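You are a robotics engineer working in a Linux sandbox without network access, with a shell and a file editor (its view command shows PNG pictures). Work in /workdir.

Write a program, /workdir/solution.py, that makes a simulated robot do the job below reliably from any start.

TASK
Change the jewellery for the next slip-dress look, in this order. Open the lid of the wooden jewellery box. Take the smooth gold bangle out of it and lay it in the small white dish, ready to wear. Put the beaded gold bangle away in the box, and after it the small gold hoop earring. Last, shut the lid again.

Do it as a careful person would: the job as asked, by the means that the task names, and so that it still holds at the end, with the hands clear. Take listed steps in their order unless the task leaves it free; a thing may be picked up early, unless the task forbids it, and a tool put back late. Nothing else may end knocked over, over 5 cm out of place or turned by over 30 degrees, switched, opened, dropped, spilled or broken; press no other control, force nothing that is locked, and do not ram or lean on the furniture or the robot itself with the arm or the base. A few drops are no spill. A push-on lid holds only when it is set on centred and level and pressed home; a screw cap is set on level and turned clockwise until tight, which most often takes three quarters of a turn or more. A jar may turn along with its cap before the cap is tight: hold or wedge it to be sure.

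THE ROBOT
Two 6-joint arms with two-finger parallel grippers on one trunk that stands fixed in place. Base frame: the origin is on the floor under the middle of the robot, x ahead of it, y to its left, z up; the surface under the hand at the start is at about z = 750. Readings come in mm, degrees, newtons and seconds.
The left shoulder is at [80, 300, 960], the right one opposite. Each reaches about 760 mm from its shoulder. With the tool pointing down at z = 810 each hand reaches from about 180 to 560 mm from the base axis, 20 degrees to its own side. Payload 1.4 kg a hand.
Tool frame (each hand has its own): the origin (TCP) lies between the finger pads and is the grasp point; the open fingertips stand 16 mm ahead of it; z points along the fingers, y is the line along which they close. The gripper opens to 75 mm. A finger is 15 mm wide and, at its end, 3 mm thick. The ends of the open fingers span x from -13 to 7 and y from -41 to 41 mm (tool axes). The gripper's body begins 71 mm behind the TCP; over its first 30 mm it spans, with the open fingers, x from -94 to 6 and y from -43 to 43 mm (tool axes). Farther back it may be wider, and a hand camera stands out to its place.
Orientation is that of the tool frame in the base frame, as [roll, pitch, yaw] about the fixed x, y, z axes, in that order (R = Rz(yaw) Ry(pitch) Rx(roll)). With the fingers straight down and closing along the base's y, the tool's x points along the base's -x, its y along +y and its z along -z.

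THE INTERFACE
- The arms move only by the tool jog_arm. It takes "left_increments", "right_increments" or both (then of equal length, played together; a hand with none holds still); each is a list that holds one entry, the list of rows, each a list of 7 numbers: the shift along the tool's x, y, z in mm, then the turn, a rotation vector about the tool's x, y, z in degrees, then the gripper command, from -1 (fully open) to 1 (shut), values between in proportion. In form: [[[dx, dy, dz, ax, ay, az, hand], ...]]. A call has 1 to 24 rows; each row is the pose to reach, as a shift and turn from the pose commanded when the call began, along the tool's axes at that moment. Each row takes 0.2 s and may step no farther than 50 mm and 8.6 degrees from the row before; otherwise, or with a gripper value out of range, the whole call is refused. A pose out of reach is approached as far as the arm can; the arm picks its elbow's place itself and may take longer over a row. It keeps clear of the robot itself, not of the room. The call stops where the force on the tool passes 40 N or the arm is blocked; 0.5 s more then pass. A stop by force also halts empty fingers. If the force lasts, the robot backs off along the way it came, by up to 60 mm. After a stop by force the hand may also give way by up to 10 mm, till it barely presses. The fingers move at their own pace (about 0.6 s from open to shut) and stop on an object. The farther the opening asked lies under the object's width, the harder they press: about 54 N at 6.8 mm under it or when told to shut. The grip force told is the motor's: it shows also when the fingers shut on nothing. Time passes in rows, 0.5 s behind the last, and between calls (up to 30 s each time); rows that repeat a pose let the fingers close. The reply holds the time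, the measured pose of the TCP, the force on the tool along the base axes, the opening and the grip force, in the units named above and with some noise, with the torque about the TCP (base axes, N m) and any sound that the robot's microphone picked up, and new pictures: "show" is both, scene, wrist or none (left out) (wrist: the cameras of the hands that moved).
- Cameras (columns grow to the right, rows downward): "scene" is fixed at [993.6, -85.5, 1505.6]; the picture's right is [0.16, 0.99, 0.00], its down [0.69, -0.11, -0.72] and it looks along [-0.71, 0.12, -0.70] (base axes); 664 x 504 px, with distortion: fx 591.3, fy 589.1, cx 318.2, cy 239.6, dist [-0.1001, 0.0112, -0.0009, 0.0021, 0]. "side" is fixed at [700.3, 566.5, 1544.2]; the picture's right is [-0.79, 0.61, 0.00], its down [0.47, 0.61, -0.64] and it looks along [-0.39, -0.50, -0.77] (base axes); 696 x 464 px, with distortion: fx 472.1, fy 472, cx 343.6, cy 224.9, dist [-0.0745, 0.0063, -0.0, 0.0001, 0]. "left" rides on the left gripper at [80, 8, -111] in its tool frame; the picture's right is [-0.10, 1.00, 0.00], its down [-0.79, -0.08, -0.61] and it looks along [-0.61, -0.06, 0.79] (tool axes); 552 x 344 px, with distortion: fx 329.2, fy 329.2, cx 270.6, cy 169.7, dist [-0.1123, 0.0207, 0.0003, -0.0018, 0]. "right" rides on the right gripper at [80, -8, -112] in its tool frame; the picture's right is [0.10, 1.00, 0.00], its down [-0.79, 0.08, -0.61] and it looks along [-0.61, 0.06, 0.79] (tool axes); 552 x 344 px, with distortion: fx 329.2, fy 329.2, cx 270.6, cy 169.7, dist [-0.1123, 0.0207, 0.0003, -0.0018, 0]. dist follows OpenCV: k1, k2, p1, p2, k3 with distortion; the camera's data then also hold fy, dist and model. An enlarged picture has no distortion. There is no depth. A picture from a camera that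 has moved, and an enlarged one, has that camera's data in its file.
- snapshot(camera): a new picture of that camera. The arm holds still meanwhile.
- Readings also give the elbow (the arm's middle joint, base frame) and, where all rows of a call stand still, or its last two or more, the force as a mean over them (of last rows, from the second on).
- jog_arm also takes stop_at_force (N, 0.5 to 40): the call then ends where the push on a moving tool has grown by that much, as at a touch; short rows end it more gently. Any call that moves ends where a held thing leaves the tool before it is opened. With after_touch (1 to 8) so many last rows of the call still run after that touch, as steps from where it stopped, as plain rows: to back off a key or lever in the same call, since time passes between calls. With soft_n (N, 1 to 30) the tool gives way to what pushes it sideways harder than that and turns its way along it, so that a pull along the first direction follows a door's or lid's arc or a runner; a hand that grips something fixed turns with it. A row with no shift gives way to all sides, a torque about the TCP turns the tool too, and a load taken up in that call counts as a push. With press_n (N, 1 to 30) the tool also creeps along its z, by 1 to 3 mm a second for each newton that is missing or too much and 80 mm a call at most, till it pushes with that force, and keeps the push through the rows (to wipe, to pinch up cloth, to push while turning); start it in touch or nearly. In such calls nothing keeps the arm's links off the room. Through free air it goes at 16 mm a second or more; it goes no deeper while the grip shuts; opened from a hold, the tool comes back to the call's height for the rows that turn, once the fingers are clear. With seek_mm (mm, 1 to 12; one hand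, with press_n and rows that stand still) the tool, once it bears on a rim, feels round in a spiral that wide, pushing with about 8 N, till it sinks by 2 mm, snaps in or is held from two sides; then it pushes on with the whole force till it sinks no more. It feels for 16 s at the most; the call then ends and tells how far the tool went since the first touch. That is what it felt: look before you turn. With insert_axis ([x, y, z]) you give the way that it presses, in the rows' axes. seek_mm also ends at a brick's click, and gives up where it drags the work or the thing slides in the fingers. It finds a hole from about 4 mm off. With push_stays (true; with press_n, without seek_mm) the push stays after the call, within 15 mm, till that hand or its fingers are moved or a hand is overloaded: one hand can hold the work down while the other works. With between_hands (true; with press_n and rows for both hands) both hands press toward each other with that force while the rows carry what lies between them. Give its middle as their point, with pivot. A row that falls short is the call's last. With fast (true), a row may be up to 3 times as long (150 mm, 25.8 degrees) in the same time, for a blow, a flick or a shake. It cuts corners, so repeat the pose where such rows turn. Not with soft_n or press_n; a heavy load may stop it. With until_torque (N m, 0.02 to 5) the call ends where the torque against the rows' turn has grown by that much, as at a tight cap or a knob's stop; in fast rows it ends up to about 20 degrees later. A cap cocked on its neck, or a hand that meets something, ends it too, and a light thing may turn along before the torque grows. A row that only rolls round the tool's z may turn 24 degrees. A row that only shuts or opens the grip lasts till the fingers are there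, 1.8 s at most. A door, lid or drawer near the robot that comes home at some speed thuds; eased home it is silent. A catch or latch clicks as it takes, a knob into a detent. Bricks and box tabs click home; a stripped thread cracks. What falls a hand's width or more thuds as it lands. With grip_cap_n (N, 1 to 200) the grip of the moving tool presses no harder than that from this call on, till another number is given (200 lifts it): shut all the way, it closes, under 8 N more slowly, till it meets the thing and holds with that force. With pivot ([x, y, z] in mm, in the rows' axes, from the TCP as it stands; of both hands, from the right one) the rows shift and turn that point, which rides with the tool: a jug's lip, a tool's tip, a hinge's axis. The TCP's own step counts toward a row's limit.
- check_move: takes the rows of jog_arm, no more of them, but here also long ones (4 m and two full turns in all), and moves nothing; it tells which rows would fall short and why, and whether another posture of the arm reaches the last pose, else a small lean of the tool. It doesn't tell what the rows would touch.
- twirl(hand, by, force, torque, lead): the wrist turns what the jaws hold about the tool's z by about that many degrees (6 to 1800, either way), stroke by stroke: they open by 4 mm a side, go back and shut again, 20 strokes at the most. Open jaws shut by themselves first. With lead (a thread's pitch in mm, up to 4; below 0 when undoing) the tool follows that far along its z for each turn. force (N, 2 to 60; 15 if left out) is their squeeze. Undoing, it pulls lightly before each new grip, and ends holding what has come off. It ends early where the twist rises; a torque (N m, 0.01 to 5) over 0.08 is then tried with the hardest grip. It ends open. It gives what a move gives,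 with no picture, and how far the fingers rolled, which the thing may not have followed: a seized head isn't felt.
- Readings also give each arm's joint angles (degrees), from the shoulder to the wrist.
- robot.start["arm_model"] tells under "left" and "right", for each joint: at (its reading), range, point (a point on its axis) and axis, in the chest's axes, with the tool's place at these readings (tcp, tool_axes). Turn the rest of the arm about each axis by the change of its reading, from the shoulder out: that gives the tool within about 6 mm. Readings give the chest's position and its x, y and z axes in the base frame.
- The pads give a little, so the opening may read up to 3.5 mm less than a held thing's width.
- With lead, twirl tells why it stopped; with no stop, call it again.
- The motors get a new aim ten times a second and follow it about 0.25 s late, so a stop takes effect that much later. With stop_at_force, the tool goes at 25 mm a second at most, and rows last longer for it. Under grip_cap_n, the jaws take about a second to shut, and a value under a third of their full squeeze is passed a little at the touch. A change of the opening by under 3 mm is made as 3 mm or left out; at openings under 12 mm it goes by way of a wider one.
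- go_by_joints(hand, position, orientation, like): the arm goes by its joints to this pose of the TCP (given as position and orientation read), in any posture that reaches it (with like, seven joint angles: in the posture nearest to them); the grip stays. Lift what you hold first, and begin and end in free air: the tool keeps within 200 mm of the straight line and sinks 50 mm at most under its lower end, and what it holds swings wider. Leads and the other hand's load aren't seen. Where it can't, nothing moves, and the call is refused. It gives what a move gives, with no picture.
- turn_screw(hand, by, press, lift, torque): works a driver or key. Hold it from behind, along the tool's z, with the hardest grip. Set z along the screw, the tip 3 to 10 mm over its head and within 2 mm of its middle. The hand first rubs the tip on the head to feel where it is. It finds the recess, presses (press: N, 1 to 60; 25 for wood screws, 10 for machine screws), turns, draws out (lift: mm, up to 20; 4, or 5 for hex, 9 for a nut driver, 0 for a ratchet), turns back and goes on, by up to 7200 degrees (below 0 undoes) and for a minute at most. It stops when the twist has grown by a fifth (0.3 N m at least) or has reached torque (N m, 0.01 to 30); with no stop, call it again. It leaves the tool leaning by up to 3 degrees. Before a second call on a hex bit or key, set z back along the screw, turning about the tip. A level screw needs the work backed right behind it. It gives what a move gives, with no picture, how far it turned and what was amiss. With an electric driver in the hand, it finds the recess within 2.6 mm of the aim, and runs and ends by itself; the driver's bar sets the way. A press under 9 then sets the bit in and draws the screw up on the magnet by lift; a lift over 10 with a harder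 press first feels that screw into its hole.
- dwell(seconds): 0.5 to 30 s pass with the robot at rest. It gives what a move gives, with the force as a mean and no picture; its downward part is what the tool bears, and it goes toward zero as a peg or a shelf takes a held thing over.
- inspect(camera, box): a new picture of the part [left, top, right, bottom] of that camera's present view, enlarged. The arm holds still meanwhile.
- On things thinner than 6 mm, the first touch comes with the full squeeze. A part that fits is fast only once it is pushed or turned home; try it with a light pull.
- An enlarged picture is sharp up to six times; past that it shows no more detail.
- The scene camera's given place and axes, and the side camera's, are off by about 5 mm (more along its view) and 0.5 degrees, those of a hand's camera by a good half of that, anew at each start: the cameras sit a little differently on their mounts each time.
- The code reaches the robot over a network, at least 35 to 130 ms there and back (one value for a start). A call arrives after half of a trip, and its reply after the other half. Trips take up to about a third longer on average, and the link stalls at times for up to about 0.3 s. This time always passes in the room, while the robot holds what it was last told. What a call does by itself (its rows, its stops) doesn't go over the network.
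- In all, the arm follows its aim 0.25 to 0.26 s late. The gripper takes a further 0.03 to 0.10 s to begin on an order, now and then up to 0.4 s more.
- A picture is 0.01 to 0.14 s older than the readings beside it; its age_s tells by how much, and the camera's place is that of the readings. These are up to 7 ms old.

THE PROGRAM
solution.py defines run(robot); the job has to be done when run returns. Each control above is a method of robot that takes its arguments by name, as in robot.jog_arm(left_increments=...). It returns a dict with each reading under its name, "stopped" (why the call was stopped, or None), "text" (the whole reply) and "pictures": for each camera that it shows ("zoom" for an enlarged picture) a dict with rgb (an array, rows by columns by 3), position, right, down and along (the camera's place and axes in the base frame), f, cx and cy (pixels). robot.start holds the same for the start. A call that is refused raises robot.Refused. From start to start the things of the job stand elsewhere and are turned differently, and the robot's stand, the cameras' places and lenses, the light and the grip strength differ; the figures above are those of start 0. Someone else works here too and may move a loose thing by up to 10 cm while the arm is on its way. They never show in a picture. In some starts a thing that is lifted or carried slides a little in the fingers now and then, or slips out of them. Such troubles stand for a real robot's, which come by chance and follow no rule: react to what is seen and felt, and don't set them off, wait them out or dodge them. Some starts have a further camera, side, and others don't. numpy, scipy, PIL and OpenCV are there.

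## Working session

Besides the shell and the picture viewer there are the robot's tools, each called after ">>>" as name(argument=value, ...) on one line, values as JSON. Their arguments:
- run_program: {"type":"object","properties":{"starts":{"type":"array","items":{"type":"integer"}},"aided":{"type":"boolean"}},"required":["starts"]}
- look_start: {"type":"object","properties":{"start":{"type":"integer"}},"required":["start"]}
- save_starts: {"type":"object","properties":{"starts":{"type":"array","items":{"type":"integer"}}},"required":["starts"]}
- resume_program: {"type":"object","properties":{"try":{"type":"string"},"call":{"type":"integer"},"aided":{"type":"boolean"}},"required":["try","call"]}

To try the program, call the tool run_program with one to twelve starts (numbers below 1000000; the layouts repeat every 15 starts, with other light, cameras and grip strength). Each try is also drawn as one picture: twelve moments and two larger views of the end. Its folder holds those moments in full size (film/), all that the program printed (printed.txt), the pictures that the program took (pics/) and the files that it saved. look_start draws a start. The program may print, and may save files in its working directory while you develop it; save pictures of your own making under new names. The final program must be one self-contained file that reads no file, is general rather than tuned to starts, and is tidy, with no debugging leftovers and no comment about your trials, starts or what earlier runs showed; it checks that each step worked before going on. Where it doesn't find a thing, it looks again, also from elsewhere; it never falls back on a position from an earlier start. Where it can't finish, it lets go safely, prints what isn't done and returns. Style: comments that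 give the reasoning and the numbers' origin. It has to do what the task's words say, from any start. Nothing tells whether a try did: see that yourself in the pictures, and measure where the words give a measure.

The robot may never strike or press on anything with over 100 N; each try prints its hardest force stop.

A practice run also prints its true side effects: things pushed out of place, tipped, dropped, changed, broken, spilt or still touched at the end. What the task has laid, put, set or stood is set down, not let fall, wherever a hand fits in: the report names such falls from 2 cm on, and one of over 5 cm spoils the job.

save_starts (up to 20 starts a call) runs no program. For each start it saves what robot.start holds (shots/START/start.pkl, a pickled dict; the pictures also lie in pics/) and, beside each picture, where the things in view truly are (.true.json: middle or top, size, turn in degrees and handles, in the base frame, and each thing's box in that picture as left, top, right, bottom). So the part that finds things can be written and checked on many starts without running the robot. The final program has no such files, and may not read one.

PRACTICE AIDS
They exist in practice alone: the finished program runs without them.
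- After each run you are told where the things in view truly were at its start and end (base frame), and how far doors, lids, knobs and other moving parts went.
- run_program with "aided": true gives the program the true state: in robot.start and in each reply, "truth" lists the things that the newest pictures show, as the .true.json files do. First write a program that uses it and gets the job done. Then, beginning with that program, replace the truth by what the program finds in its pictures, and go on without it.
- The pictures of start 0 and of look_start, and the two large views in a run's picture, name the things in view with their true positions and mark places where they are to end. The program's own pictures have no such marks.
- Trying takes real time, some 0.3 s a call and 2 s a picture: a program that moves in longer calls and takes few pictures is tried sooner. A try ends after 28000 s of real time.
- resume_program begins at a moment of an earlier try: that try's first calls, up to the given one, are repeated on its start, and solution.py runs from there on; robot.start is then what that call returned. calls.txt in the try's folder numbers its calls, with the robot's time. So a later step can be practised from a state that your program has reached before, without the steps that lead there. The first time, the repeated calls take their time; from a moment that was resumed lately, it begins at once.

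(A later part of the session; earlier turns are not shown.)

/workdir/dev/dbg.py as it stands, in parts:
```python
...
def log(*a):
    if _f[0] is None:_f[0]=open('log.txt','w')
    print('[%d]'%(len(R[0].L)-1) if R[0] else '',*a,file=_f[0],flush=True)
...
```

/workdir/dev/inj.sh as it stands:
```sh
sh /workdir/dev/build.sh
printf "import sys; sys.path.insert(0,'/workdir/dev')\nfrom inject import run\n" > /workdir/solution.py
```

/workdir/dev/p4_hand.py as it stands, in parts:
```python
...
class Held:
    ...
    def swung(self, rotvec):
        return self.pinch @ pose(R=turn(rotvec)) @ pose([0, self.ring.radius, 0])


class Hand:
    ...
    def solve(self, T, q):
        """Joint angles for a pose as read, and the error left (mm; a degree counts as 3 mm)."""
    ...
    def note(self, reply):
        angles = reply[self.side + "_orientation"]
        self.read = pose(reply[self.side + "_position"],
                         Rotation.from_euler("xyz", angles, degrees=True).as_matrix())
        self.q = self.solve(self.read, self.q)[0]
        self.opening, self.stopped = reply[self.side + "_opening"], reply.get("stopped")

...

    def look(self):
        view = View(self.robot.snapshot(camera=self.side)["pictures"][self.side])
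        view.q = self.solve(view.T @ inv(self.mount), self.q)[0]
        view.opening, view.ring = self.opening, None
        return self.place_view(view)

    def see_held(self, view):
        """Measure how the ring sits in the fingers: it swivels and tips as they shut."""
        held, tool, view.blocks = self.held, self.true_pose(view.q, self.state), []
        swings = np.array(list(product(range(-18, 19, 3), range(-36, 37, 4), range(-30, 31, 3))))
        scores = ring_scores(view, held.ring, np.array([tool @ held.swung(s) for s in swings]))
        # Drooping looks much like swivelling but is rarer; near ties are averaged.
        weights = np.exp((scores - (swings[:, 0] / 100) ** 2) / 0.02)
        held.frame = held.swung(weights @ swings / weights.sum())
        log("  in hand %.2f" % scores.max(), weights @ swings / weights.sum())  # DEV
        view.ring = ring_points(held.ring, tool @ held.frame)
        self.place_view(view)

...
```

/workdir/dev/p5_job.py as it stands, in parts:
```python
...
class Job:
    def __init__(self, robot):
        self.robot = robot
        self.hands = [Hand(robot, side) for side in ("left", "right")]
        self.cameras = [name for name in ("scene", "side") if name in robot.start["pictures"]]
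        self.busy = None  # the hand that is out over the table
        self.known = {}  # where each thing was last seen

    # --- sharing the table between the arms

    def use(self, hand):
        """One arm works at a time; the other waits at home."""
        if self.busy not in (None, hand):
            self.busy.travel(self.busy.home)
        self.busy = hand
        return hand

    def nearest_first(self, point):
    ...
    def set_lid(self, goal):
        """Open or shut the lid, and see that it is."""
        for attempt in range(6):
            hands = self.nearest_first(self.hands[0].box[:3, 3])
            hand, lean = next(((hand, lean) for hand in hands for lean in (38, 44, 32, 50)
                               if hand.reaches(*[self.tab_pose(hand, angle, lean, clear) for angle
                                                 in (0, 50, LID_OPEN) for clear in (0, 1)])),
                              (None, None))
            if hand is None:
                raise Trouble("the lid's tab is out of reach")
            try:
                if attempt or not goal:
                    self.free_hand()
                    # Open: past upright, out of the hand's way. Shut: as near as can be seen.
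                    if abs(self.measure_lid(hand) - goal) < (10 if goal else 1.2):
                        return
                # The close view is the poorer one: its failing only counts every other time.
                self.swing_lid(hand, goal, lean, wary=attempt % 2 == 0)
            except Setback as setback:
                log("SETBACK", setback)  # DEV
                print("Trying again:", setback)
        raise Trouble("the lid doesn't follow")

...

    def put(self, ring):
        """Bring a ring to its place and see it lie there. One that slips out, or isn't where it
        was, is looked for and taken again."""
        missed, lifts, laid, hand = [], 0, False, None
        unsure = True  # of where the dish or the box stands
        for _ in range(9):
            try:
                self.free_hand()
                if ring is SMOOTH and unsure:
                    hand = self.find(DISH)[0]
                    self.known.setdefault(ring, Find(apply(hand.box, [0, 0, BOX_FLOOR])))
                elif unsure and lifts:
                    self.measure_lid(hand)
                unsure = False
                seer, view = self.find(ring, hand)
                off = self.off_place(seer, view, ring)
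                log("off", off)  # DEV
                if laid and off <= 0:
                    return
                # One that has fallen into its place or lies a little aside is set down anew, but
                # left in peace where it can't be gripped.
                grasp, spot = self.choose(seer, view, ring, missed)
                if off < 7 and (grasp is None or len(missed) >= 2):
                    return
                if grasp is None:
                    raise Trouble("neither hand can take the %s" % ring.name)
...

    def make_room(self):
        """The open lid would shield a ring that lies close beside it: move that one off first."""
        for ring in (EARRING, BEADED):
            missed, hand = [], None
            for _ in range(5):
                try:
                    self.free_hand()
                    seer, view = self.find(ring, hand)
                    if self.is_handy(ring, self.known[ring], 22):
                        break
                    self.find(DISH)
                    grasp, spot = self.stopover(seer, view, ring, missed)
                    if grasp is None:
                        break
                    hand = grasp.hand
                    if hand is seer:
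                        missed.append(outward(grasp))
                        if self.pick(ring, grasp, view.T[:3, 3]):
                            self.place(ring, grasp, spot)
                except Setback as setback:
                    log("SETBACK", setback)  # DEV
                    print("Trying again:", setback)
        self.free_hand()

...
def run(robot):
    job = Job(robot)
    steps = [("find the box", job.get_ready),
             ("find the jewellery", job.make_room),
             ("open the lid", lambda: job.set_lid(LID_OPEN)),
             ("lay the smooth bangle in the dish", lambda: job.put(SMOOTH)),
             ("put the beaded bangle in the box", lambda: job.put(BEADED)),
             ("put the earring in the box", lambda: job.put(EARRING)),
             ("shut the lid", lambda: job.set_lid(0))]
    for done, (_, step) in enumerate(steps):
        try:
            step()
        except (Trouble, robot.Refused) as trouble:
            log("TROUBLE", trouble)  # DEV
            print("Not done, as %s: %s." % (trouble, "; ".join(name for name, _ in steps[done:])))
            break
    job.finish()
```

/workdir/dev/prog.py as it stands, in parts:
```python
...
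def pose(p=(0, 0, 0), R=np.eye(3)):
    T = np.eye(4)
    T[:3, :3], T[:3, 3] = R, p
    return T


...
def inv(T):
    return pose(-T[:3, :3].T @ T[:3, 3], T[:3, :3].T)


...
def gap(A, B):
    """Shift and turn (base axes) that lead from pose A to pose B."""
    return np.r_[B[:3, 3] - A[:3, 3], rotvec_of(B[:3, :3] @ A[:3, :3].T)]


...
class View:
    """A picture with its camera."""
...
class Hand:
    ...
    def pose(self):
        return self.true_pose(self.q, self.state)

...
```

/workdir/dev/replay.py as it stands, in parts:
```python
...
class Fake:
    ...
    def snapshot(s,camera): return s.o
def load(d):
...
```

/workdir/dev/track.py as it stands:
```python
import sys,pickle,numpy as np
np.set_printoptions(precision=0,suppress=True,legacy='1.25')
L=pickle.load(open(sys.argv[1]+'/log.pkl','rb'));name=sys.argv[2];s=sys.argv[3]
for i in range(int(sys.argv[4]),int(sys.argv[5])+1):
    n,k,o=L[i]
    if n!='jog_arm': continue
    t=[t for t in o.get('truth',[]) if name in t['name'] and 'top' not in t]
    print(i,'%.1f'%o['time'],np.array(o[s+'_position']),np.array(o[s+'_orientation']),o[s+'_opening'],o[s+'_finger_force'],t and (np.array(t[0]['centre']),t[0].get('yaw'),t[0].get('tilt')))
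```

```bash
cd /workdir && python - <<'E'
import re
p='dev/p4_hand.py';s=open(p).read()
s=s.replace('''    def look(self):
        view = View(self.robot.snapshot(camera=self.side)["pictures"][self.side])
        view.q = self.solve(view.T @ inv(self.mount), self.q)[0]
''','''    def look(self):
        """A picture taken at rest: while the soft arm still swings, the readings don't tell where
        the camera is. At rest they repeat to 1 mm and 0.15 degrees."""
        for _ in range(3):
            view = View(self.robot.snapshot(camera=self.side)["pictures"][self.side])
            read = view.T @ inv(self.mount)
            if np.linalg.norm(gap(self.read, read) / np.repeat([1, 0.15], 3)) < 1.2:
                break
            log("   swinging", gap(self.read, read) * 10)  # DEV
            self.note(self.robot.dwell(seconds=0.5))
        view.q = self.solve(read, self.q)[0]
''')
s=s.replace('''        held.frame = held.swung(weights @ swings / weights.sum())
''','''        if scores.max() > 0.3:  # less is what clutter scores
            held.frame = held.swung(weights @ swings / weights.sum())
''')
open(p,'w').write(s)
p='dev/p5_job.py';s=open(p).read()
s=s.replace('''        self.known = {}  # where each thing was last seen
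''','''        self.known = {}  # where each thing was last seen
        self.upset = False  # whether a step has had to be tried again
''')
s=s.replace('''                log("SETBACK", setback)  # DEV
                print("Trying again:", setback)
''','''                self.try_again(setback)
''')
s=s.replace('''                    log("SETBACK", setback)  # DEV
                    print("Trying again:", setback)
''','''                    self.try_again(setback)
''')
s=s.replace('''    # --- sharing the table between the arms
''','''    def try_again(self, setback):
        log("SETBACK", setback)  # DEV
        print("Trying again:", setback)
        self.upset = True

    # --- sharing the table between the arms
''')
s=s.replace('''    def put(self, ring):
        """Bring a ring to its place and see it lie there. One that slips out, or isn't where it
        was, is looked for and taken again."""
        missed, lifts, laid, hand = [], 0, False, None
''','''    def put(self, ring, laid=False):
        """Bring a ring to its place and see it lie there. One that slips out, or isn't where it
        was, is looked for and taken again. One that was laid before may lie 7 mm farther aside."""
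        missed, lifts, hand, slack = [], 0, None, 7 * laid
''')
s=s.replace("if laid and off <= 0:","if laid and off <= slack:")
s=s.replace('''    def make_room(self):''','''    def check_bangles(self):
        """What has slipped or been fetched again may have struck a bangle that was already laid."""
        if self.upset:
            self.put(SMOOTH, laid=True)
            self.put(BEADED, laid=True)

    def make_room(self):''')
s=s.replace('''             ("shut the lid",''','''             ("check the bangles", job.check_bangles),
             ("shut the lid",''')
open(p,'w').write(s)
E
grep -n "try_again\|Trying" dev/p5_job.py; grep -h "in hand" runs/02*/log.txt | awk '{print $4}' | sort -n | head -12 | tr '\n' ' '
cat > dev/queue.json <<'E'
[[{"before":"swing_lid","do":"box","by":[30,60,10]},{"before":"see_goal:s","do":"d","by":[40,60]},{"before":"pick:b","do":"b","by":[-30,60]},{"before":"pick:e","do":"e","by":[40,-50]}]]
E
sh dev/inj.sh; cat dev/short.sh
```

```text
80:    def try_again(self, setback):
82:        print("Trying again:", setback)
255:                self.try_again(setback)
614:                self.try_again(setback)
644:                    self.try_again(setback)
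0.14 0.20 0.34 0.38 0.39 0.40 0.44 0.44 0.45 0.45 0.46 0.46 grep -v "   box True\|STOP\|SETBACK\|cal \|way \|plan \| 0\.[012][0-9] [01]\.\| -0\.[0-9][0-9] [01]\." $1/log.txt | sed -n "/${2:-INJECT}/,\$p" | sed 's/  */ /g; s/\.0\b//g; s/ bangle//' | cut -c1-130
```

>>> run_program(starts=[40], aided=true)

```text
start 40: the program ran to its end; ended at 311 s after 178 calls; force stops 0; side effects: none; picture: runs/029_start40/film.png
truly, at the start (base frame, mm): jewellery box lid middle [479.0, -60.0, 804.0], turned to -0.0 degrees (shut 0.0, open 105.0); trinket dish top [472.0, 109.0, 754.0], turned 109.0 degrees; beaded bangle middle [412.0, 374.0, 755.0], turned 0.0 degrees; hoop earring middle [357.0, -187.0, 752.0], turned 148.0 degrees; notebook cover middle [440.0, -423.0, 757.0], turned to 0.0 degrees (shut 178.0, open 0.0); trinket dish middle [472.0, 109.0, 759.0], turned 109.0 degrees; green pen middle [463.0, -514.0, 763.0], turned -1.0 degrees; ribbon marker middle [305.0, -496.0, 733.0]; jewellery box middle [480.0, -60.0, 775.0], turned 0.0 degrees; open notebook middle [440.0, -575.0, 755.0], turned 0.0 degrees; scented candle middle [718.0, 297.0, 806.0], turned -40.0 degrees; soft leather tie belt middle [757.0, -362.0, 768.0], its own corners [[744.0, -378.0, 779.0], [769.0, -347.0, 776.0], [762.0, -343.0, 754.0], [737.0, -373.0, 754.0]], 8% lying open; scented candle middle [762.0, 392.0, 806.0], turned 0.0 degrees; round tray middle [775.0, 338.0, 757.0], turned 0.0 degrees; spiral notepad middle [713.0, 84.0, 754.0], turned -55.0 degrees; scented candle middle [815.0, 318.0, 800.0], turned -75.0 degrees
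truly, at the end (base frame, mm): jewellery box lid middle [479.0, -64.0, 804.0], turned to -0.0 degrees (shut 0.0, open 105.0); plain bangle middle [471.0, 106.0, 759.0], turned -6.0 degrees; trinket dish top [472.0, 109.0, 754.0], turned 109.0 degrees; beaded bangle middle [473.0, -40.0, 761.0], turned 16.0 degrees; hoop earring middle [469.0, -109.0, 758.0], turned -84.0 degrees; notebook cover middle [440.0, -423.0, 757.0], turned to 0.0 degrees (shut 178.0, open 0.0); ribbon marker middle [305.0, -496.0, 733.0]; trinket dish middle [472.0, 109.0, 759.0], turned 109.0 degrees; green pen middle [463.0, -514.0, 763.0], turned -1.0 degrees; jewellery box middle [480.0, -64.0, 775.0], turned -1.0 degrees; open notebook middle [440.0, -575.0, 755.0], turned 0.0 degrees; scented candle middle [718.0, 297.0, 806.0], turned -40.0 degrees; scented candle middle [762.0, 392.0, 806.0], turned 0.0 degrees
truly, parts that move: jewellery box lid turns from 0 (shut) to 105 (open) degrees: -0 at the start, -0 to 105 on the way, -0 at the end; notebook cover turns from 178 (shut) to 0 (open) degrees: 0 at the start, 0 to 0 on the way, 0 at the end
Trying again: the box isn't seen where it was
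Trying again: the beaded bangle isn't where it was
Trying again: the earring isn't where it was
```

```bash
cd /workdir && sed -i 's/^                    self.try_again(setback)$/                    self.try_again(setback)/' dev/p5_job.py && sed -n 640,648p dev/p5_job.py; grep -c swinging runs/029_start40/log.txt; grep "swinging\|INJECT\|SETBACK\|off\|hover" runs/029_start40/log.txt | cut -c1-120
cat > dev/queue.json <<'E'
[[{"before":"pick:s","do":"box","by":[20,-40,0]},{"before":"see_goal:b","do":"box","by":[-30,-60,-10]}],
 [{"after":"get_ready","do":"box","by":[-50,70,0]},{"before":"see_goal:e","do":"box","by":[40,50,0]},{"before":"swing_lid","n":2,"do":"box","by":[-20,30,0]}],
 [{"before":"place:s","do":"d","by":[-35,30]},{"before":"put:b","do":"b","by":[70,-60]},{"before":"put:e","do":"e","by":[-70,60]}],
 [{"before":"place:b","do":"box","by":[12,14,0]},{"before":"put:s","do":"box","by":[50,-80,0]}]
]
E
```

```text
                        missed.append(outward(grasp))
                        if self.pick(ring, grasp, view.T[:3, 3]):
                            self.place(ring, grasp, spot)
                except Setback as setback:
                    self.try_again(setback)
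        self.free_hand()

    def finish(self):
        """Empty the hands and take them home; a slip on the way needs a second go."""
2
[30]    swinging [ 0.7 11.  -2.4  0.2 -0.5  1.4]
[36] INJECT {'before': 'swing_lid', 'do': 'box', 'by': [30, 60, 10]}
[40] SETBACK the box isn't seen where it was
[66] off inf
[69]   hover [-1.8  2.4  0. ] 0.83 0.69
[76] INJECT {'before': 'see_goal:s', 'do': 'd', 'by': [40, 60]}
[89] off -9.605887450304362
[91] off 393.5139992213315
[91] INJECT {'before': 'pick:b', 'do': 'b', 'by': [-30, 60]}
[94]   hover [ -8.4 -13.2   0. ] 0.08 0.89
[94] SETBACK the beaded bangle isn't where it was
[99] off 392.1294127977598
[102]   hover [ 7.2 -0.6  0. ] 0.81 0.83
[119] off -17.507059269778495
[122] off 86.77062730161987
[122] INJECT {'before': 'pick:e', 'do': 'e', 'by': [40, -50]}
[125]   hover [-4.8 -2.4  0. ] 0.02 0.81
[125] SETBACK the earring isn't where it was
[130] off 86.1719670911383
[133]   hover [ 2.4 -1.2  0. ] 0.77 0.58
[152] off -18.550501414167726
[157] off -9.999999999999806
[160] off -15.903250678239942
[165]    swinging [ 6.7  3.3  4.4 -0.  -1.5  0.5]
```

>>> run_program(starts=[41,42,43,44], aided=true)

```text
start 41: the program ran to its end; ended at 293 s after 178 calls; force stops 0; side effects: none; picture: runs/030_start41/film.png
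truly, at the start (base frame, mm): jewellery box lid middle [429.0, -10.0, 804.0], turned to -0.0 degrees (shut 0.0, open 105.0); trinket dish top [314.0, 191.0, 754.0], turned -8.0 degrees; beaded bangle middle [420.0, 398.0, 755.0], turned 91.0 degrees; hoop earring middle [496.0, -159.0, 752.0], turned 110.0 degrees; notebook cover middle [390.0, -373.0, 757.0], turned to 0.0 degrees (shut 178.0, open 0.0); trinket dish middle [314.0, 191.0, 759.0], turned -8.0 degrees; green pen middle [413.0, -464.0, 763.0], turned -1.0 degrees; open notebook middle [390.0, -525.0, 755.0], turned 0.0 degrees; ribbon marker middle [255.0, -446.0, 733.0]; scented candle middle [668.0, 347.0, 806.0], turned -40.0 degrees; jewellery box middle [430.0, -10.0, 775.0], turned 0.0 degrees; soft leather tie belt middle [707.0, -312.0, 768.0], its own corners [[694.0, -328.0, 779.0], [719.0, -297.0, 776.0], [712.0, -293.0, 754.0], [687.0, -323.0, 754.0]], 8% lying open; spiral notepad middle [663.0, 134.0, 754.0], turned -55.0 degrees; scented candle middle [712.0, 442.0, 806.0], turned 0.0 degrees; round tray middle [725.0, 388.0, 757.0], turned 0.0 degrees; scented candle middle [765.0, 368.0, 800.0], turned -75.0 degrees
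truly, at the end (base frame, mm): jewellery box lid middle [432.0, -9.0, 804.0], turned to -0.0 degrees (shut 0.0, open 105.0); plain bangle middle [311.0, 190.0, 759.0], turned 0.0 degrees; trinket dish top [312.0, 189.0, 754.0], turned -6.0 degrees; beaded bangle middle [426.0, 14.0, 761.0], turned 70.0 degrees; jewellery box top [433.0, -9.0, 756.0], turned 1.0 degrees; hoop earring middle [424.0, -58.0, 758.0], turned -177.0 degrees; notebook cover middle [390.0, -373.0, 757.0], turned to 0.0 degrees (shut 178.0, open 0.0); trinket dish middle [312.0, 189.0, 759.0], turned -6.0 degrees; green pen middle [413.0, -464.0, 763.0], turned -1.0 degrees; ribbon marker middle [255.0, -446.0, 733.0]; open notebook middle [390.0, -525.0, 755.0], turned 0.0 degrees; jewellery box middle [433.0, -9.0, 775.0], turned 1.0 degrees; scented candle middle [668.0, 347.0, 806.0], turned -40.0 degrees; soft leather tie belt middle [707.0, -312.0, 768.0], its own corners [[694.0, -328.0, 779.0], [719.0, -297.0, 776.0], [712.0, -293.0, 754.0], [687.0, -323.0, 754.0]], 8% lying open; spiral notepad middle [663.0, 134.0, 754.0], turned -55.0 degrees; scented candle middle [712.0, 442.0, 806.0], turned 0.0 degrees
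truly, parts that move: jewellery box lid turns from 0 (shut) to 105 (open) degrees: -0 at the start, -0 to 105 on the way, -0 at the end; notebook cover turns from 178 (shut) to 0 (open) degrees: 0 at the start, 0 to 0 on the way, 0 at the end

start 42: the program ran to its end; ended at 324 s after 175 calls; force stops 0; side effects: none; picture: runs/030_start42/film.png
truly, at the start (base frame, mm): jewellery box lid middle [479.0, -60.0, 804.0], turned to -0.0 degrees (shut 0.0, open 105.0); trinket dish top [406.0, 127.0, 754.0], turned -164.0 degrees; beaded bangle middle [553.0, 257.0, 755.0], turned 127.0 degrees; hoop earring middle [498.0, -226.0, 752.0], turned -21.0 degrees; notebook cover middle [440.0, -423.0, 757.0], turned to 0.0 degrees (shut 178.0, open 0.0); trinket dish middle [406.0, 127.0, 759.0], turned -164.0 degrees; green pen middle [463.0, -514.0, 763.0], turned -1.0 degrees; ribbon marker middle [305.0, -496.0, 733.0]; jewellery box middle [480.0, -60.0, 775.0], turned 0.0 degrees; open notebook middle [440.0, -575.0, 755.0], turned 0.0 degrees; scented candle middle [718.0, 297.0, 806.0], turned -40.0 degrees; soft leather tie belt middle [757.0, -362.0, 768.0], its own corners [[744.0, -378.0, 779.0], [769.0, -347.0, 776.0], [762.0, -343.0, 754.0], [737.0, -373.0, 754.0]], 8% lying open; scented candle middle [762.0, 392.0, 806.0], turned 0.0 degrees; round tray middle [775.0, 338.0, 757.0], turned 0.0 degrees; spiral notepad middle [713.0, 84.0, 754.0], turned -55.0 degrees; scented candle middle [815.0, 318.0, 800.0], turned -75.0 degrees
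truly, at the end (base frame, mm): jewellery box lid middle [488.0, -40.0, 804.0], turned to -0.0 degrees (shut 0.0, open 105.0); plain bangle middle [402.0, 131.0, 759.0], turned -47.0 degrees; trinket dish top [407.0, 128.0, 754.0], turned -164.0 degrees; beaded bangle middle [480.0, -20.0, 761.0], turned 120.0 degrees; jewellery box top [489.0, -40.0, 756.0], turned 10.0 degrees; hoop earring middle [492.0, -79.0, 758.0], turned 94.0 degrees; notebook cover middle [440.0, -423.0, 757.0], turned to 0.0 degrees (shut 178.0, open 0.0); trinket dish middle [407.0, 128.0, 759.0], turned -164.0 degrees; ribbon marker middle [305.0, -496.0, 733.0]; green pen middle [463.0, -514.0, 763.0], turned -1.0 degrees; open notebook middle [440.0, -575.0, 755.0], turned 0.0 degrees; jewellery box middle [489.0, -40.0, 775.0], turned 10.0 degrees; scented candle middle [718.0, 297.0, 806.0], turned -40.0 degrees; soft leather tie belt middle [757.0, -362.0, 768.0], its own corners [[744.0, -378.0, 779.0], [769.0, -347.0, 776.0], [762.0, -343.0, 754.0], [737.0, -373.0, 754.0]], 8% lying open
truly, parts that move: jewellery box lid turns from 0 (shut) to 105 (open) degrees: -0 at the start, -0 to 105 on the way, -0 at the end; notebook cover turns from 178 (shut) to 0 (open) degrees: 0 at the start, 0 to 0 on the way, 0 at the end
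Trying again: the box isn't seen where it was
Trying again: the box isn't seen where it was

start 43: the program ran to its end; ended at 382 s after 231 calls; force stops 1, the hardest at 40 N; side effects: none; picture: runs/030_start43/film.png
truly, at the start (base frame, mm): jewellery box lid middle [479.0, -60.0, 804.0], turned to -0.0 degrees (shut 0.0, open 105.0); trinket dish top [513.0, 130.0, 754.0], turned 6.0 degrees; beaded bangle middle [341.0, 330.0, 755.0], turned -20.0 degrees; hoop earring middle [597.0, -218.0, 752.0], turned -63.0 degrees; notebook cover middle [440.0, -423.0, 757.0], turned to 0.0 degrees (shut 178.0, open 0.0); trinket dish middle [513.0, 130.0, 759.0], turned 6.0 degrees; green pen middle [463.0, -514.0, 763.0], turned -1.0 degrees; ribbon marker middle [305.0, -496.0, 733.0]; jewellery box middle [480.0, -60.0, 775.0], turned 0.0 degrees; open notebook middle [440.0, -575.0, 755.0], turned 0.0 degrees; scented candle middle [718.0, 297.0, 806.0], turned -40.0 degrees; soft leather tie belt middle [757.0, -362.0, 768.0], its own corners [[744.0, -378.0, 779.0], [769.0, -347.0, 776.0], [762.0, -343.0, 754.0], [737.0, -373.0, 754.0]], 8% lying open; scented candle middle [762.0, 392.0, 806.0], turned 0.0 degrees; round tray middle [775.0, 338.0, 757.0], turned 0.0 degrees; spiral notepad middle [713.0, 84.0, 754.0], turned -55.0 degrees; scented candle middle [815.0, 318.0, 800.0], turned -75.0 degrees
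truly, at the end (base frame, mm): jewellery box lid middle [478.0, -59.0, 804.0], turned to -0.0 degrees (shut 0.0, open 105.0); plain bangle middle [511.0, 134.0, 759.0], turned -18.0 degrees; trinket dish top [514.0, 132.0, 754.0], turned 5.0 degrees; beaded bangle middle [475.0, -37.0, 761.0], turned -32.0 degrees; jewellery box top [480.0, -59.0, 756.0], turned 0.0 degrees; hoop earring middle [465.0, -100.0, 758.0], turned -90.0 degrees; notebook cover middle [440.0, -423.0, 757.0], turned to 0.0 degrees (shut 178.0, open 0.0); ribbon marker middle [305.0, -496.0, 733.0]; trinket dish middle [514.0, 132.0, 759.0], turned 5.0 degrees; green pen middle [463.0, -514.0, 763.0], turned -1.0 degrees; jewellery box middle [480.0, -59.0, 775.0], turned 0.0 degrees; open notebook middle [440.0, -575.0, 755.0], turned 0.0 degrees; scented candle middle [718.0, 297.0, 806.0], turned -40.0 degrees
truly, parts that move: jewellery box lid turns from 0 (shut) to 105 (open) degrees: -0 at the start, -0 to 105 on the way, -0 at the end; notebook cover turns from 178 (shut) to 0 (open) degrees: 0 at the start, 0 to 0 on the way, 0 at the end
Trying again: the smooth bangle isn't where it was
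Trying again: the left arm was stopped: stopped in row 3 (left hand): the force on the tool passed its limit at 40 N (the readings are from after the stop); the commanded pose is now the measured one

start 44: the program ran to its end; ended at 265 s after 158 calls; force stops 0; side effects: none; picture: runs/030_start44/film.png
truly, at the start (base frame, mm): jewellery box lid middle [429.0, -10.0, 804.0], turned to -0.0 degrees (shut 0.0, open 105.0); trinket dish top [372.0, 140.0, 754.0], turned 4.0 degrees; beaded bangle middle [415.0, 409.0, 755.0], turned -3.0 degrees; hoop earring middle [319.0, -178.0, 752.0], turned -118.0 degrees; notebook cover middle [390.0, -373.0, 757.0], turned to 0.0 degrees (shut 178.0, open 0.0); green pen middle [413.0, -464.0, 763.0], turned -1.0 degrees; trinket dish middle [372.0, 140.0, 759.0], turned 4.0 degrees; open notebook middle [390.0, -525.0, 755.0], turned 0.0 degrees; ribbon marker middle [255.0, -446.0, 733.0]; scented candle middle [668.0, 347.0, 806.0], turned -40.0 degrees; jewellery box middle [430.0, -10.0, 775.0], turned 0.0 degrees; soft leather tie belt middle [707.0, -312.0, 768.0], its own corners [[694.0, -328.0, 779.0], [719.0, -297.0, 776.0], [712.0, -293.0, 754.0], [687.0, -323.0, 754.0]], 8% lying open; spiral notepad middle [663.0, 134.0, 754.0], turned -55.0 degrees; scented candle middle [712.0, 442.0, 806.0], turned 0.0 degrees; round tray middle [725.0, 388.0, 757.0], turned 0.0 degrees; scented candle middle [765.0, 368.0, 800.0], turned -75.0 degrees
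truly, at the end (base frame, mm): jewellery box lid middle [431.0, -8.0, 804.0], turned to -0.0 degrees (shut 0.0, open 105.0); plain bangle middle [371.0, 138.0, 759.0], turned -45.0 degrees; trinket dish top [372.0, 140.0, 754.0], turned 4.0 degrees; beaded bangle middle [425.0, 15.0, 761.0], turned -15.0 degrees; jewellery box top [432.0, -8.0, 756.0], turned 0.0 degrees; hoop earring middle [420.0, -56.0, 758.0], turned -72.0 degrees; notebook cover middle [390.0, -373.0, 757.0], turned to 0.0 degrees (shut 178.0, open 0.0); green pen middle [413.0, -464.0, 763.0], turned -1.0 degrees; trinket dish middle [372.0, 140.0, 759.0], turned 4.0 degrees; ribbon marker middle [255.0, -446.0, 733.0]; open notebook middle [390.0, -525.0, 755.0], turned 0.0 degrees; jewellery box middle [432.0, -8.0, 775.0], turned 0.0 degrees; scented candle middle [668.0, 347.0, 806.0], turned -40.0 degrees; soft leather tie belt middle [707.0, -312.0, 768.0], its own corners [[694.0, -328.0, 779.0], [719.0, -297.0, 776.0], [712.0, -293.0, 754.0], [687.0, -323.0, 754.0]], 8% lying open; spiral notepad middle [663.0, 134.0, 754.0], turned -55.0 degrees; scented candle middle [712.0, 442.0, 806.0], turned 0.0 degrees
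truly, parts that move: jewellery box lid turns from 0 (shut) to 105 (open) degrees: -0 at the start, -0 to 105 on the way, -0 at the end; notebook cover turns from 178 (shut) to 0 (open) degrees: 0 at the start, 0 to 0 on the way, 0 at the end
```

```bash
cd /workdir && sh dev/short.sh runs/030_start43 | head -42; echo; grep "INJECT\|SETBACK\|box \|tab\|swung" runs/030_start42/log.txt | sed 's/  */ /g' | cut -c1-130; python dev/track.py runs/030_start42 "jewellery box" left 0 200 | awk 'NR%6==0' | cut -c1-110
```

```text
[83] INJECT {'before': 'pick:s', 'do': 'box', 'by': [20, -40, 0]}
[89] swinging [-2.2 5.9 -6. 0.7 0.5 -1.1]
[91] swinging [-2.3 6.2 -4.3 0.9 0.7 -1. ]
[93] swinging [-2.3 6.2 -4.2 0.8 0.7 -0.9]
[94] match smooth [480.9 -62.3 759. ] 0.74 1.00 140 [0. 0.] 1.4
[96] swinging [-2.8 7.5 -5.7 0.4 0.5 -1. ]
[98] swinging [-2.8 8.5 -5.7 0.3 0.6 -0.9]
[100] swinging [-2.8 7.5 -5.7 0.4 0.6 -0.9]
[101] match smooth [481.5 -62.9 759. ] 0.72 1.00 150 [0. 0.] 1.3
[101] off inf
[104] hover [-2.4 -0.6 0. ] 0.79 0.69
[107] down [-0.4 -0.9 -1.7] [ 1.3 0.4 1.9 0. -0.1 -0.2] ([481, -59, 759], 1, 0)
[108] width 6.5 [ 3.6 -1.2 2. -0.5 -0.9 -0.2] ([488, -62, 759], 10, 0)
[109] lifted 6 ([479, -56, 804], 8, 10)
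[111] swinging [-1.8 0.9 -6.2 0.5 0.8 -1.4]
[113] in hand 0.64 [-9.2 -7.9 4. ]
[113] match d [511.2 128.2 767. ] 0.81 0.69 15 [0. 0.] False
[117] placed [ 0.9 -0.3 1.7 -0. 0. -0. ] 6 ([511, 132, 761], -18, 9)
[119] released ([511, 134, 759], -18, 3)
[122] match smooth [509.8 130.8 759. ] 0.76 1.00 290 [0. 0.] 1.3
[122] match d [512.8 128.4 767. ] 0.73 0.75 15 [0. 0.] False
[122] off -9.158125457540287
[124] match beaded [344. 331.2 755. ] 0.82 1.00 330 [0. 0.] 17.6
[124] off 347.084750871475
[127] hover [ 3.6 -1.8 0. ] 0.75 0.89
[131] down [ 1. -2. 2.] [ 0.9 0. 1.4 -0. -0.2 -0.1] ([341, 330, 755], -20, 0)
[132] width 9.9 [ 2.4 -0.6 1.5 -0.1 -0.5 -0.1] ([340, 327, 756], -16, 0)
[133] lifted 9.9 ([339, 328, 786], -16, 1)
[133] INJECT {'before': 'see_goal:b', 'do': 'box', 'by': [-30, -60, -10]}
[135] in hand 0.45 [-4.2 -0.5 -4.3]
[137] in hand 0.56 [-2.5 0.1 -2.7]
[146] placed [ 1. -0.2 1.7 0.1 0.1 -0.3] 9.9 ([339, 328, 756], -16, 1)
[148] released ([339, 328, 755], -16, 0)
[153] match beaded [341.9 329.9 755. ] 0.86 1.00 340 [0. 0.] 16.8
[153] off 346.9714563011096
[156] hover [ 3.6 -1.8 0. ] 0.77 0.89
[159] down [ 0.9 -2. 2.1] [ 0.1 -0.1 1.3 0.3 0.1 0.3] ([339, 328, 755], -16, 0)
[160] width 9.9 [ 1.7 -2.2 1.1 -0. -0.2 0. ] ([341, 325, 756], -17, 0)
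[161] lifted 9.9 ([340, 327, 783], -17, 0)
[163] in hand 0.55 [-2.3 -0. -4.8]
[168] placed [ 0.6 -0.5 0.4 0. -0. -0. ] 9.9 ([476, -37, 762], -32, 1)
[170] released ([477, -37, 761], -32, 0)

[33] INJECT {'after': 'get_ready', 'do': 'box', 'by': [-50, 70, 0]}
[44] box True [490.8 -64.9 0.1 0.1] [ 50.8 -71.1 0.4 0.1] (0.9532163742690059, 171, 80) -0.0
[44] SETBACK the box isn't seen where it was
[48] box True [479.9 -55.5 1. -0.3] [-0.8 2.9 -0.3 -0.4] (0.8970588235294118, 146, 68) -0.0
[48] INJECT {'before': 'swing_lid', 'n': 2, 'do': 'box', 'by': [-20, 30, 0]}
[51] box True [481.2 -54.5 0.2 0.4] [ 21.4 -29. -0.8 0.7] (0.9844961240310077, 129, 66) -0.0
[51] SETBACK the box isn't seen where it was
[54] box True [480.6 -56.2 0.6 -0.2] [-0.7 -1.7 0.3 -0.6] (0.8985507246376812, 141, 69) -0.0
[57] box True [480.4 -55.3 0.4 0.5] [-0.2 0.9 -0.2 0.7] (0.9925373134328358, 134, 71) -0.0
[60] tab 29.8 [ 0.6 0. -0.1 -0.1 0. 0.1]
[62] swung 29.5 [105.1]
[67] box True [484.1 -52.9 1.9 105.3] [3.7 2.4 1.6 0.3] (1.0, 117, 17) 105.0
[73] box True [495. -61.9 0.9 106.1] [ 0.8 -2.4 0.2 0.7] (0.9921259842519685, 127, 24) 105.0
[105] box True [496.2 -60.6 1. 105.7] [ 1.2 1.3 0.1 -0.4] (0.9902912621359223, 103, 22) 105.0
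[117] box True [496.8 -59.9 1.3 105.9] [0.6 0.6 0.2 0.2] (0.9905660377358491, 106, 6) 105.0
[130] INJECT {'before': 'see_goal:e', 'do': 'box', 'by': [40, 50, 0]}
[132] box True [484.1 -31.5 10.5 97.4] [-42.6 -28.2 8.1 -8.5] (0.896551724137931, 87, 40) 97.5
[134] box True [485.3 -33.5 10.6 97.7] [ 1.2 -2. 0. 0.3] (0.9927536231884058, 138, 38) 97.5
[149] box True [485.1 -36.1 9.9 97.7] [-0.2 -2.6 -0.7 0. ] (0.9912280701754386, 114, 12) 103.3
[156] box True [498.9 -44.1 8.7 102.7] [ 3.6 -1.4 -0. 5. ] (0.9448818897637795, 127, 27) 103.3
[159] box True [485.2 -35.3 10.2 103.9] [-3.5 2.2 0.3 1.3] (0.9912280701754386, 114, 23) 103.3
[161] box True [486. -35.9 10. 104.6] [ 0.8 -0.6 -0.2 0.7] (0.9285714285714286, 111, 14) 103.3
[164] box True [485.8 -38.1 9.7 103.4] [-0.2 -2.2 -0.2 -1.2] (0.8548387096774194, 62, 62) 103.3
[167] tab 29.5 [-2. 0.6 -1.5 -0.4 0.4 0.3]
[169] swung 29.5 [0.5]
[174] box True [487.2 -36.6 10. -0.3] [ 1.3 1.5 0.3 -0.8] (0.9, 142, 70) -0.0
17 21.0 [387.   5. 892.] [-179.   33.  151.] 75.0 0.1 (array([479., -60., 804.]), None, None)
30 39.5 [325. 297. 925.] [-179.   -3.  179.] 75.0 0.0 (array([479., -60., 804.]), None, None)
42 64.2 [502. 271. 884.] [-180.   -2.  175.] 55.0 0.1 (array([479., -60., 804.]), None, None)
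50 80.2 [323. 296. 923.] [-179.   -3.  180.] 75.0 0.1 (array([479., -60., 804.]), None, None)
59 94.3 [324. 296. 924.] [-179.   -3.  180.] 75.0 0.0 (array([479., -60., 804.]), None, None)
65 110.2 [324. 296. 924.] [-179.   -3.  180.] 75.0 0.0 (array([565., -54., 858.]), None, None)
75 133.1 [459. -27. 838.] [ 179.   23. -175.] 23.8 0.1 (array([565., -54., 858.]), None, None)
82 147.6 [357. 154. 840.] [-179.   23.  154.] 4.8 21.8 (array([565., -54., 858.]), None, None)
89 157.3 [423. 156. 804.] [-179.   23.  154.] 12.8 0.0 (array([565., -54., 858.]), None, None)
98 176.4 [552. 224. 808.] [-180.   24.  175.] 28.5 0.0 (array([565., -54., 858.]), None, None)
104 189.5 [397. -38. 892.] [180.  23. 172.] 12.4 16.4 (array([565., -54., 858.]), None, None)
111 199.5 [470. -61. 774.] [179.  23. 172.] 18.6 0.2 (array([565., -54., 858.]), None, None)
118 212.9 [323. 296. 923.] [-179.   -3.  179.] 75.0 0.0 (array([565., -54., 858.]), None, None)
128 226.4 [323. 296. 923.] [-179.   -3.  179.] 75.0 0.0 (array([565., -54., 858.]), None, None)
136 246.9 [322. 297. 923.] [-179.   -3.  180.] 75.0 0.1 (array([559., -26., 861.]), None, None)
142 255.4 [322. 297. 923.] [-179.   -3.  180.] 75.0 0.0 (array([565., -27., 859.]), None, None)
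148 269.8 [322. 297. 922.] [-179.   -3.  180.] 75.0 0.1 (array([565., -27., 859.]), None, None)
158 290.1 [326. 297. 925.] [-179.   -3.  179.] 75.0 0.1 (array([565., -27., 859.]), None, None)
167 305.2 [326. 298. 925.] [-179.   -3.  179.] 75.0 0.0 (array([566., -25., 859.]), None, None)
173 321.1 [326. 298. 925.] [-179.   -3.  179.] 75.0 0.2 (array([488., -40., 804.]), None, None)Traceback (most recent call last):
  File "/workdir/dev/track.py", line 5, in <module>
    n,k,o=L[i]
          ~^^^
IndexError: list index out of range
```

```bash
cd /workdir && cat > /tmp/r6.py <<'E'
import sys,re,glob,pickle,os; sys.path.insert(0,'/workdir/dev')
from prog import *
np.set_printoptions(precision=2,suppress=True,linewidth=250,legacy='1.25')
for d in sorted(glob.glob('/workdir/runs/03[0-9]_*')+glob.glob('/workdir/runs/022_*')):
    L=pickle.load(open(d+'/log.pkl','rb'));s=L[0][2]
    def rd(o,side): return pose(o[side+'_position'],Rotation.from_euler('xyz',o[side+'_orientation'],degrees=True).as_matrix())
    M={side:inv(rd(s,side))@View(s['pictures'][side]).T for side in('left','right')};G={'left':[],'right':[]}
    for i,(n,k,o) in enumerate(L):
        if n=='snapshot' and k['camera'] in M and L[i-1][0] in('jog_arm','dwell'):
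            side=k['camera'];G[side].append(gap(np.eye(4),inv(rd(L[i-1][2],side))@View(o['pictures'][side]).T@inv(M[side])))
    print(os.path.basename(d),*[np.median(G[s],0) for s in G],np.median(np.abs(G['left']-np.median(G['left'],0)),0))
print({k:v for k,v in s['pictures']['left'].items() if k!='rgb'},s['left_position'],s['left_orientation'])
E
python /tmp/r6.py; grep -l "see_goal:s\|place:s" runs/030*/log.txt; sh dev/short.sh $(dirname $(grep -l "place:s" runs/030*/log.txt)) | head -30; cat runs/030_start43/printed.txt | cut -c1-100; grep SCENARIO runs/030*/log.txt | cut -c1-200
```

```text
022_start123456 [ 0.49  0.29 -0.06  0.06 -0.02 -0.02] [-0.02 -0.21  0.15 -0.04 -0.01  0.02] [0.23 0.22 0.21 0.02 0.03 0.02]
022_start18 [ 0.15  0.32 -0.06 -0.   -0.    0.06] [ 0.13 -0.24 -0.01  0.05 -0.02  0.  ] [0.24 0.23 0.14 0.04 0.02 0.03]
022_start20 [-0.12  0.26 -0.21 -0.01 -0.07  0.01] [-0.17  0.08  0.23 -0.02 -0.    0.01] [0.13 0.17 0.15 0.03 0.03 0.02]
022_start24 [-0.21  0.22  0.12 -0.01 -0.01  0.  ] [-0.07 -0.28 -0.09 -0.02 -0.01 -0.03] [0.25 0.31 0.2  0.02 0.04 0.02]
022_start26 [ 0.12 -0.03 -0.29  0.04  0.   -0.03] [-0.44  0.53  0.25 -0.04  0.01  0.  ] [0.21 0.2  0.09 0.05 0.02 0.03]
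022_start28 [-0.38  0.29  0.15 -0.04 -0.    0.03] [ 0.22  0.18 -0.06  0.04  0.01 -0.  ] [0.19 0.26 0.21 0.03 0.04 0.03]
022_start307 [ 0.05 -0.16 -0.06 -0.01  0.02  0.03] [-0.05  0.3   0.49  0.07  0.01  0.02] [0.12 0.31 0.16 0.04 0.05 0.01]
022_start9001 [-0.46 -0.08  0.27  0.05  0.06  0.02] [ 0.02  0.07  0.07 -0.02 -0.03  0.01] [0.21 0.18 0.13 0.03 0.03 0.02]
030_start41 [ 0.17  0.15 -0.1  -0.04  0.06 -0.02] [ 0.08 -0.27 -0.08  0.08  0.05 -0.02] [0.15 0.56 0.11 0.07 0.03 0.03]
030_start42 [-0.06 -0.54  0.   -0.04 -0.    0.01] [ 0.01  0.2  -0.05  0.02  0.01 -0.07] [0.21 0.18 0.24 0.02 0.02 0.03]
030_start43 [0.64 0.27 0.27 0.04 0.06 0.09] [-0.2  -0.01 -0.28  0.09 -0.06  0.04] [0.2  0.16 0.15 0.02 0.03 0.02]
030_start44 [-0.6  -0.27  0.12 -0.07  0.04  0.  ] [ 0.21  0.19  0.05 -0.   -0.02  0.01] [0.51 0.11 0.07 0.04 0.04 0.03]
{'position': array([ 315.5,  309.5, 1000. ]), 'right': array([ 0.1 ,  1.  , -0.01]), 'down': array([ 0.79, -0.07,  0.61]), 'along': array([ 0.61, -0.07, -0.79]), 'f': 329.2, 'cx': 270.6, 'cy': 169.7, 'fy': 329.2, 'dist': array([-0.11,  0.02,  0.  , -0.  ,  0.  ]), 'model': 'radial', 'age_s': 0.03} [395.8, 301.2, 887.5] [-179.6, -0.3, -179.9]
runs/030_start41/log.txt
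[87] INJECT {'before': 'place:s', 'do': 'd', 'by': [-35, 30]}
[91] placed [ 0.3 -0.1 0.2 0.1 0. -0. ] 4.9 ([312, 190, 764], -1, 12)
[93] released ([311, 190, 759], 0, 3)
[96] match smooth [337.8 188.2 753. ] 0.81 1.00 30 [0. 0.] 1.7
[96] match d [340.2 186.4 767. ] 0.60 0.81 0 [0. 0.] False
[96] off -9.999999999999977
[96] INJECT {'before': 'put:b', 'do': 'b', 'by': [70, -60]}
[98] swinging [ -1.9 -11.8 1.4 -1.3 -0.4 0.9]
[100] swinging [ -0.8 -11.8 2.4 -1.3 -0.4 0.9]
[102] swinging [ -0.8 -11.8 2.4 -1.3 -0.5 0.9]
[103] match beaded [442. 399.4 755. ] 0.85 0.69 0 [0. 0.] 20
[105] swinging [ 0.3 -14. 0.9 -1.1 0.2 -0.1]
[107] swinging [ 0.4 -14. 1.9 -1.1 0.2 -0.2]
[109] swinging [ 0.5 -14. 1.9 -1.1 0.1 -0.2]
[110] match beaded [445.2 398. 755. ] 0.84 1.00 180 [0. 0.] 18.1
[110] off 362.5404515374061
[113] hover [7.2 3. 0. ] 0.71 0.86
[117] down [ 0.5 -0.3 5.8] [-0.7 0.2 0.2 -0.1 0. 0.1] ([420, 398, 755], 91, 0)
[118] width 11.9 [-0.5 2.5 -0.1 0.7 -0. 0.2] ([420, 400, 756], 91, 0)
[119] lifted 11.9 ([422, 395, 783], 91, 1)
[121] in hand 0.55 [-1. 2.8 -5.5]
[125] placed [-1. 0.7 -0. -0.1 0.1 -0. ] 11.9 ([428, 14, 762], 70, 0)
[127] released ([428, 14, 761], 70, 0)
[130] match beaded [452. 10.5 761. ] 0.77 0.83 170 [0. 0.] 22
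[130] off -17.501540398831196
[130] INJECT {'before': 'put:e', 'do': 'e', 'by': [-70, 60]}
[133] swinging [ 6. -1.5 3. -1. -1.2 -0.1]
[135] match earring [ 489.2 -157.4 752.2] 0.71 1.00 110 [0. 0.] False
[137] match earring [ 489.2 -158.8 752.2] 0.70 1.00 110 [0. 0.] False
[137] off 84.60448461164106
Trying again: the smooth bangle isn't where it was
Trying again: the left arm was stopped: stopped in row 3 (left hand): the force on the tool passed i
runs/030_start41/log.txt:[0] SCENARIO [{'before': 'place:s', 'do': 'd', 'by': [-35, 30]}, {'before': 'put:b', 'do': 'b', 'by': [70, -60]}, {'before': 'put:e', 'do': 'e', 'by': [-70, 60]}]
runs/030_start42/log.txt:[0] SCENARIO [{'after': 'get_ready', 'do': 'box', 'by': [-50, 70, 0]}, {'before': 'see_goal:e', 'do': 'box', 'by': [40, 50, 0]}, {'before': 'swing_lid', 'n': 2, 'do': 'box', '
runs/030_start43/log.txt:[0] SCENARIO [{'before': 'pick:s', 'do': 'box', 'by': [20, -40, 0]}, {'before': 'see_goal:b', 'do': 'box', 'by': [-30, -60, -10]}]
runs/030_start44/log.txt:[0] SCENARIO [{'before': 'place:b', 'do': 'box', 'by': [12, 14, 0]}, {'before': 'put:s', 'do': 'box', 'by': [50, -80, 0]}]
```

```bash
cd /workdir && sed -n '/see_goal:b.*-10\]}$/,$p' runs/030_start43/log.txt | grep -v SCENARIO | head -14 | sed 's/  */ /g' | cut -c1-170; cat dev/track.py; python dev/track.py runs/030_start43 "jewellery box" left 133 146 | cut -c1-110
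```

```text
[133] INJECT {'before': 'see_goal:b', 'do': 'box', 'by': [-30, -60, -10]}
[135] in hand 0.45 [-4.2 -0.5 -4.3]
[135] box True [479. -62.2 0.7 105. ] [28.3 59.5 9.8 -0.4] (0.9090909090909091, 110, 21) 104.0
[137] in hand 0.56 [-2.5 0.1 -2.7]
[137] box True [480.6 -61.3 0.7 105.4] [1.6 0.9 0. 0.4] (0.9433962264150944, 106, 15) 104.0
[141] STOP stopped in row 3 (left hand): the force on the tool passed its limit at 40 N (the readings are from after the stop); the commanded pose is now the measured one
[141] SETBACK the left arm was stopped: stopped in row 3 (left hand): the force on the tool passed its limit at 40 N (the readings are from after the stop); the commanded
[142] way 36.0 0 14.667587733286888
[146] placed [ 1. -0.2 1.7 0.1 0.1 -0.3] 9.9 ([339.0, 328.0, 756.0], -16.0, 1)
[148] released ([339.0, 328.0, 755.0], -16.0, 0)
[151] box True [479.7 -63.7 0.6 105.6] [-0.9 -2.4 -0.2 0.2] (0.8461538461538461, 108, 13) 104.0
[153] match beaded bangle [341.9 329.9 755. ] 0.86 1.00 340.0 [0. 0.] 16.8
[153] off 346.9714563011096
[153] plan left beaded bangle [('10.4', 6, 10, 0, 1), ('10.0', 6, 15, 0, 1), ('9.6', 6, 20, 0, 1), ('9.8', 6, 25, 0, 1), ('12.6', 36, 30, 0, 1), ('14.4', 36, 35, 0, 1)]
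import sys,pickle,numpy as np
np.set_printoptions(precision=0,suppress=True,legacy='1.25')
L=pickle.load(open(sys.argv[1]+'/log.pkl','rb'));name=sys.argv[2];s=sys.argv[3]
for i in range(int(sys.argv[4]),int(sys.argv[5])+1):
    n,k,o=L[i]
    if n!='jog_arm': continue
    t=[t for t in o.get('truth',[]) if name in t['name'] and 'top' not in t]
    print(i,'%.1f'%o['time'],np.array(o[s+'_position']),np.array(o[s+'_orientation']),o[s+'_opening'],o[s+'_finger_force'],t and (np.array(t[0]['centre']),t[0].get('yaw'),t[0].get('tilt')))
133 199.7 [341. 297. 798.] [ 179.   20. -175.] 9.9 23.5 (array([560., -58., 859.]), None, None)
134 204.4 [355. -93. 882.] [-180.   31.  164.] 9.9 23.4 (array([560., -58., 859.]), None, None)
136 207.9 [346. -35. 950.] [180.  20. 170.] 9.9 23.6 (array([560., -58., 859.]), None, None)
138 211.4 [469. -66. 847.] [-180.   21.  171.] 9.9 23.6 (array([560., -58., 859.]), None, None)
139 212.5 [467. -66. 842.] [180.  21. 171.] 9.9 23.6 (array([560., -58., 859.]), None, None)
140 214.4 [467. -69. 785.] [180.  20. 171.] 9.9 24.1 (array([560., -58., 859.]), None, None)
141 215.5 [468. -69. 776.] [-180.   21.  171.] 9.9 23.7 (array([560., -58., 859.]), None, None)
142 217.5 [465. -66. 833.] [180.  20. 171.] 9.9 23.8 (array([560., -58., 859.]), None, None)
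143 223.8 [343. 296. 806.] [ 180.   20. -174.] 9.9 23.9 (array([560., -58., 859.]), None, None)
144 224.9 [343. 298. 803.] [ 180.   20. -174.] 9.9 24.1 (array([560., -58., 859.]), None, None)
145 226.2 [340. 298. 776.] [ 179.   19. -174.] 9.9 23.3 (array([560., -58., 859.]), None, None)
146 227.4 [341. 298. 766.] [ 179.   19. -175.] 9.9 23.5 (array([560., -58., 859.]), None, None)
```

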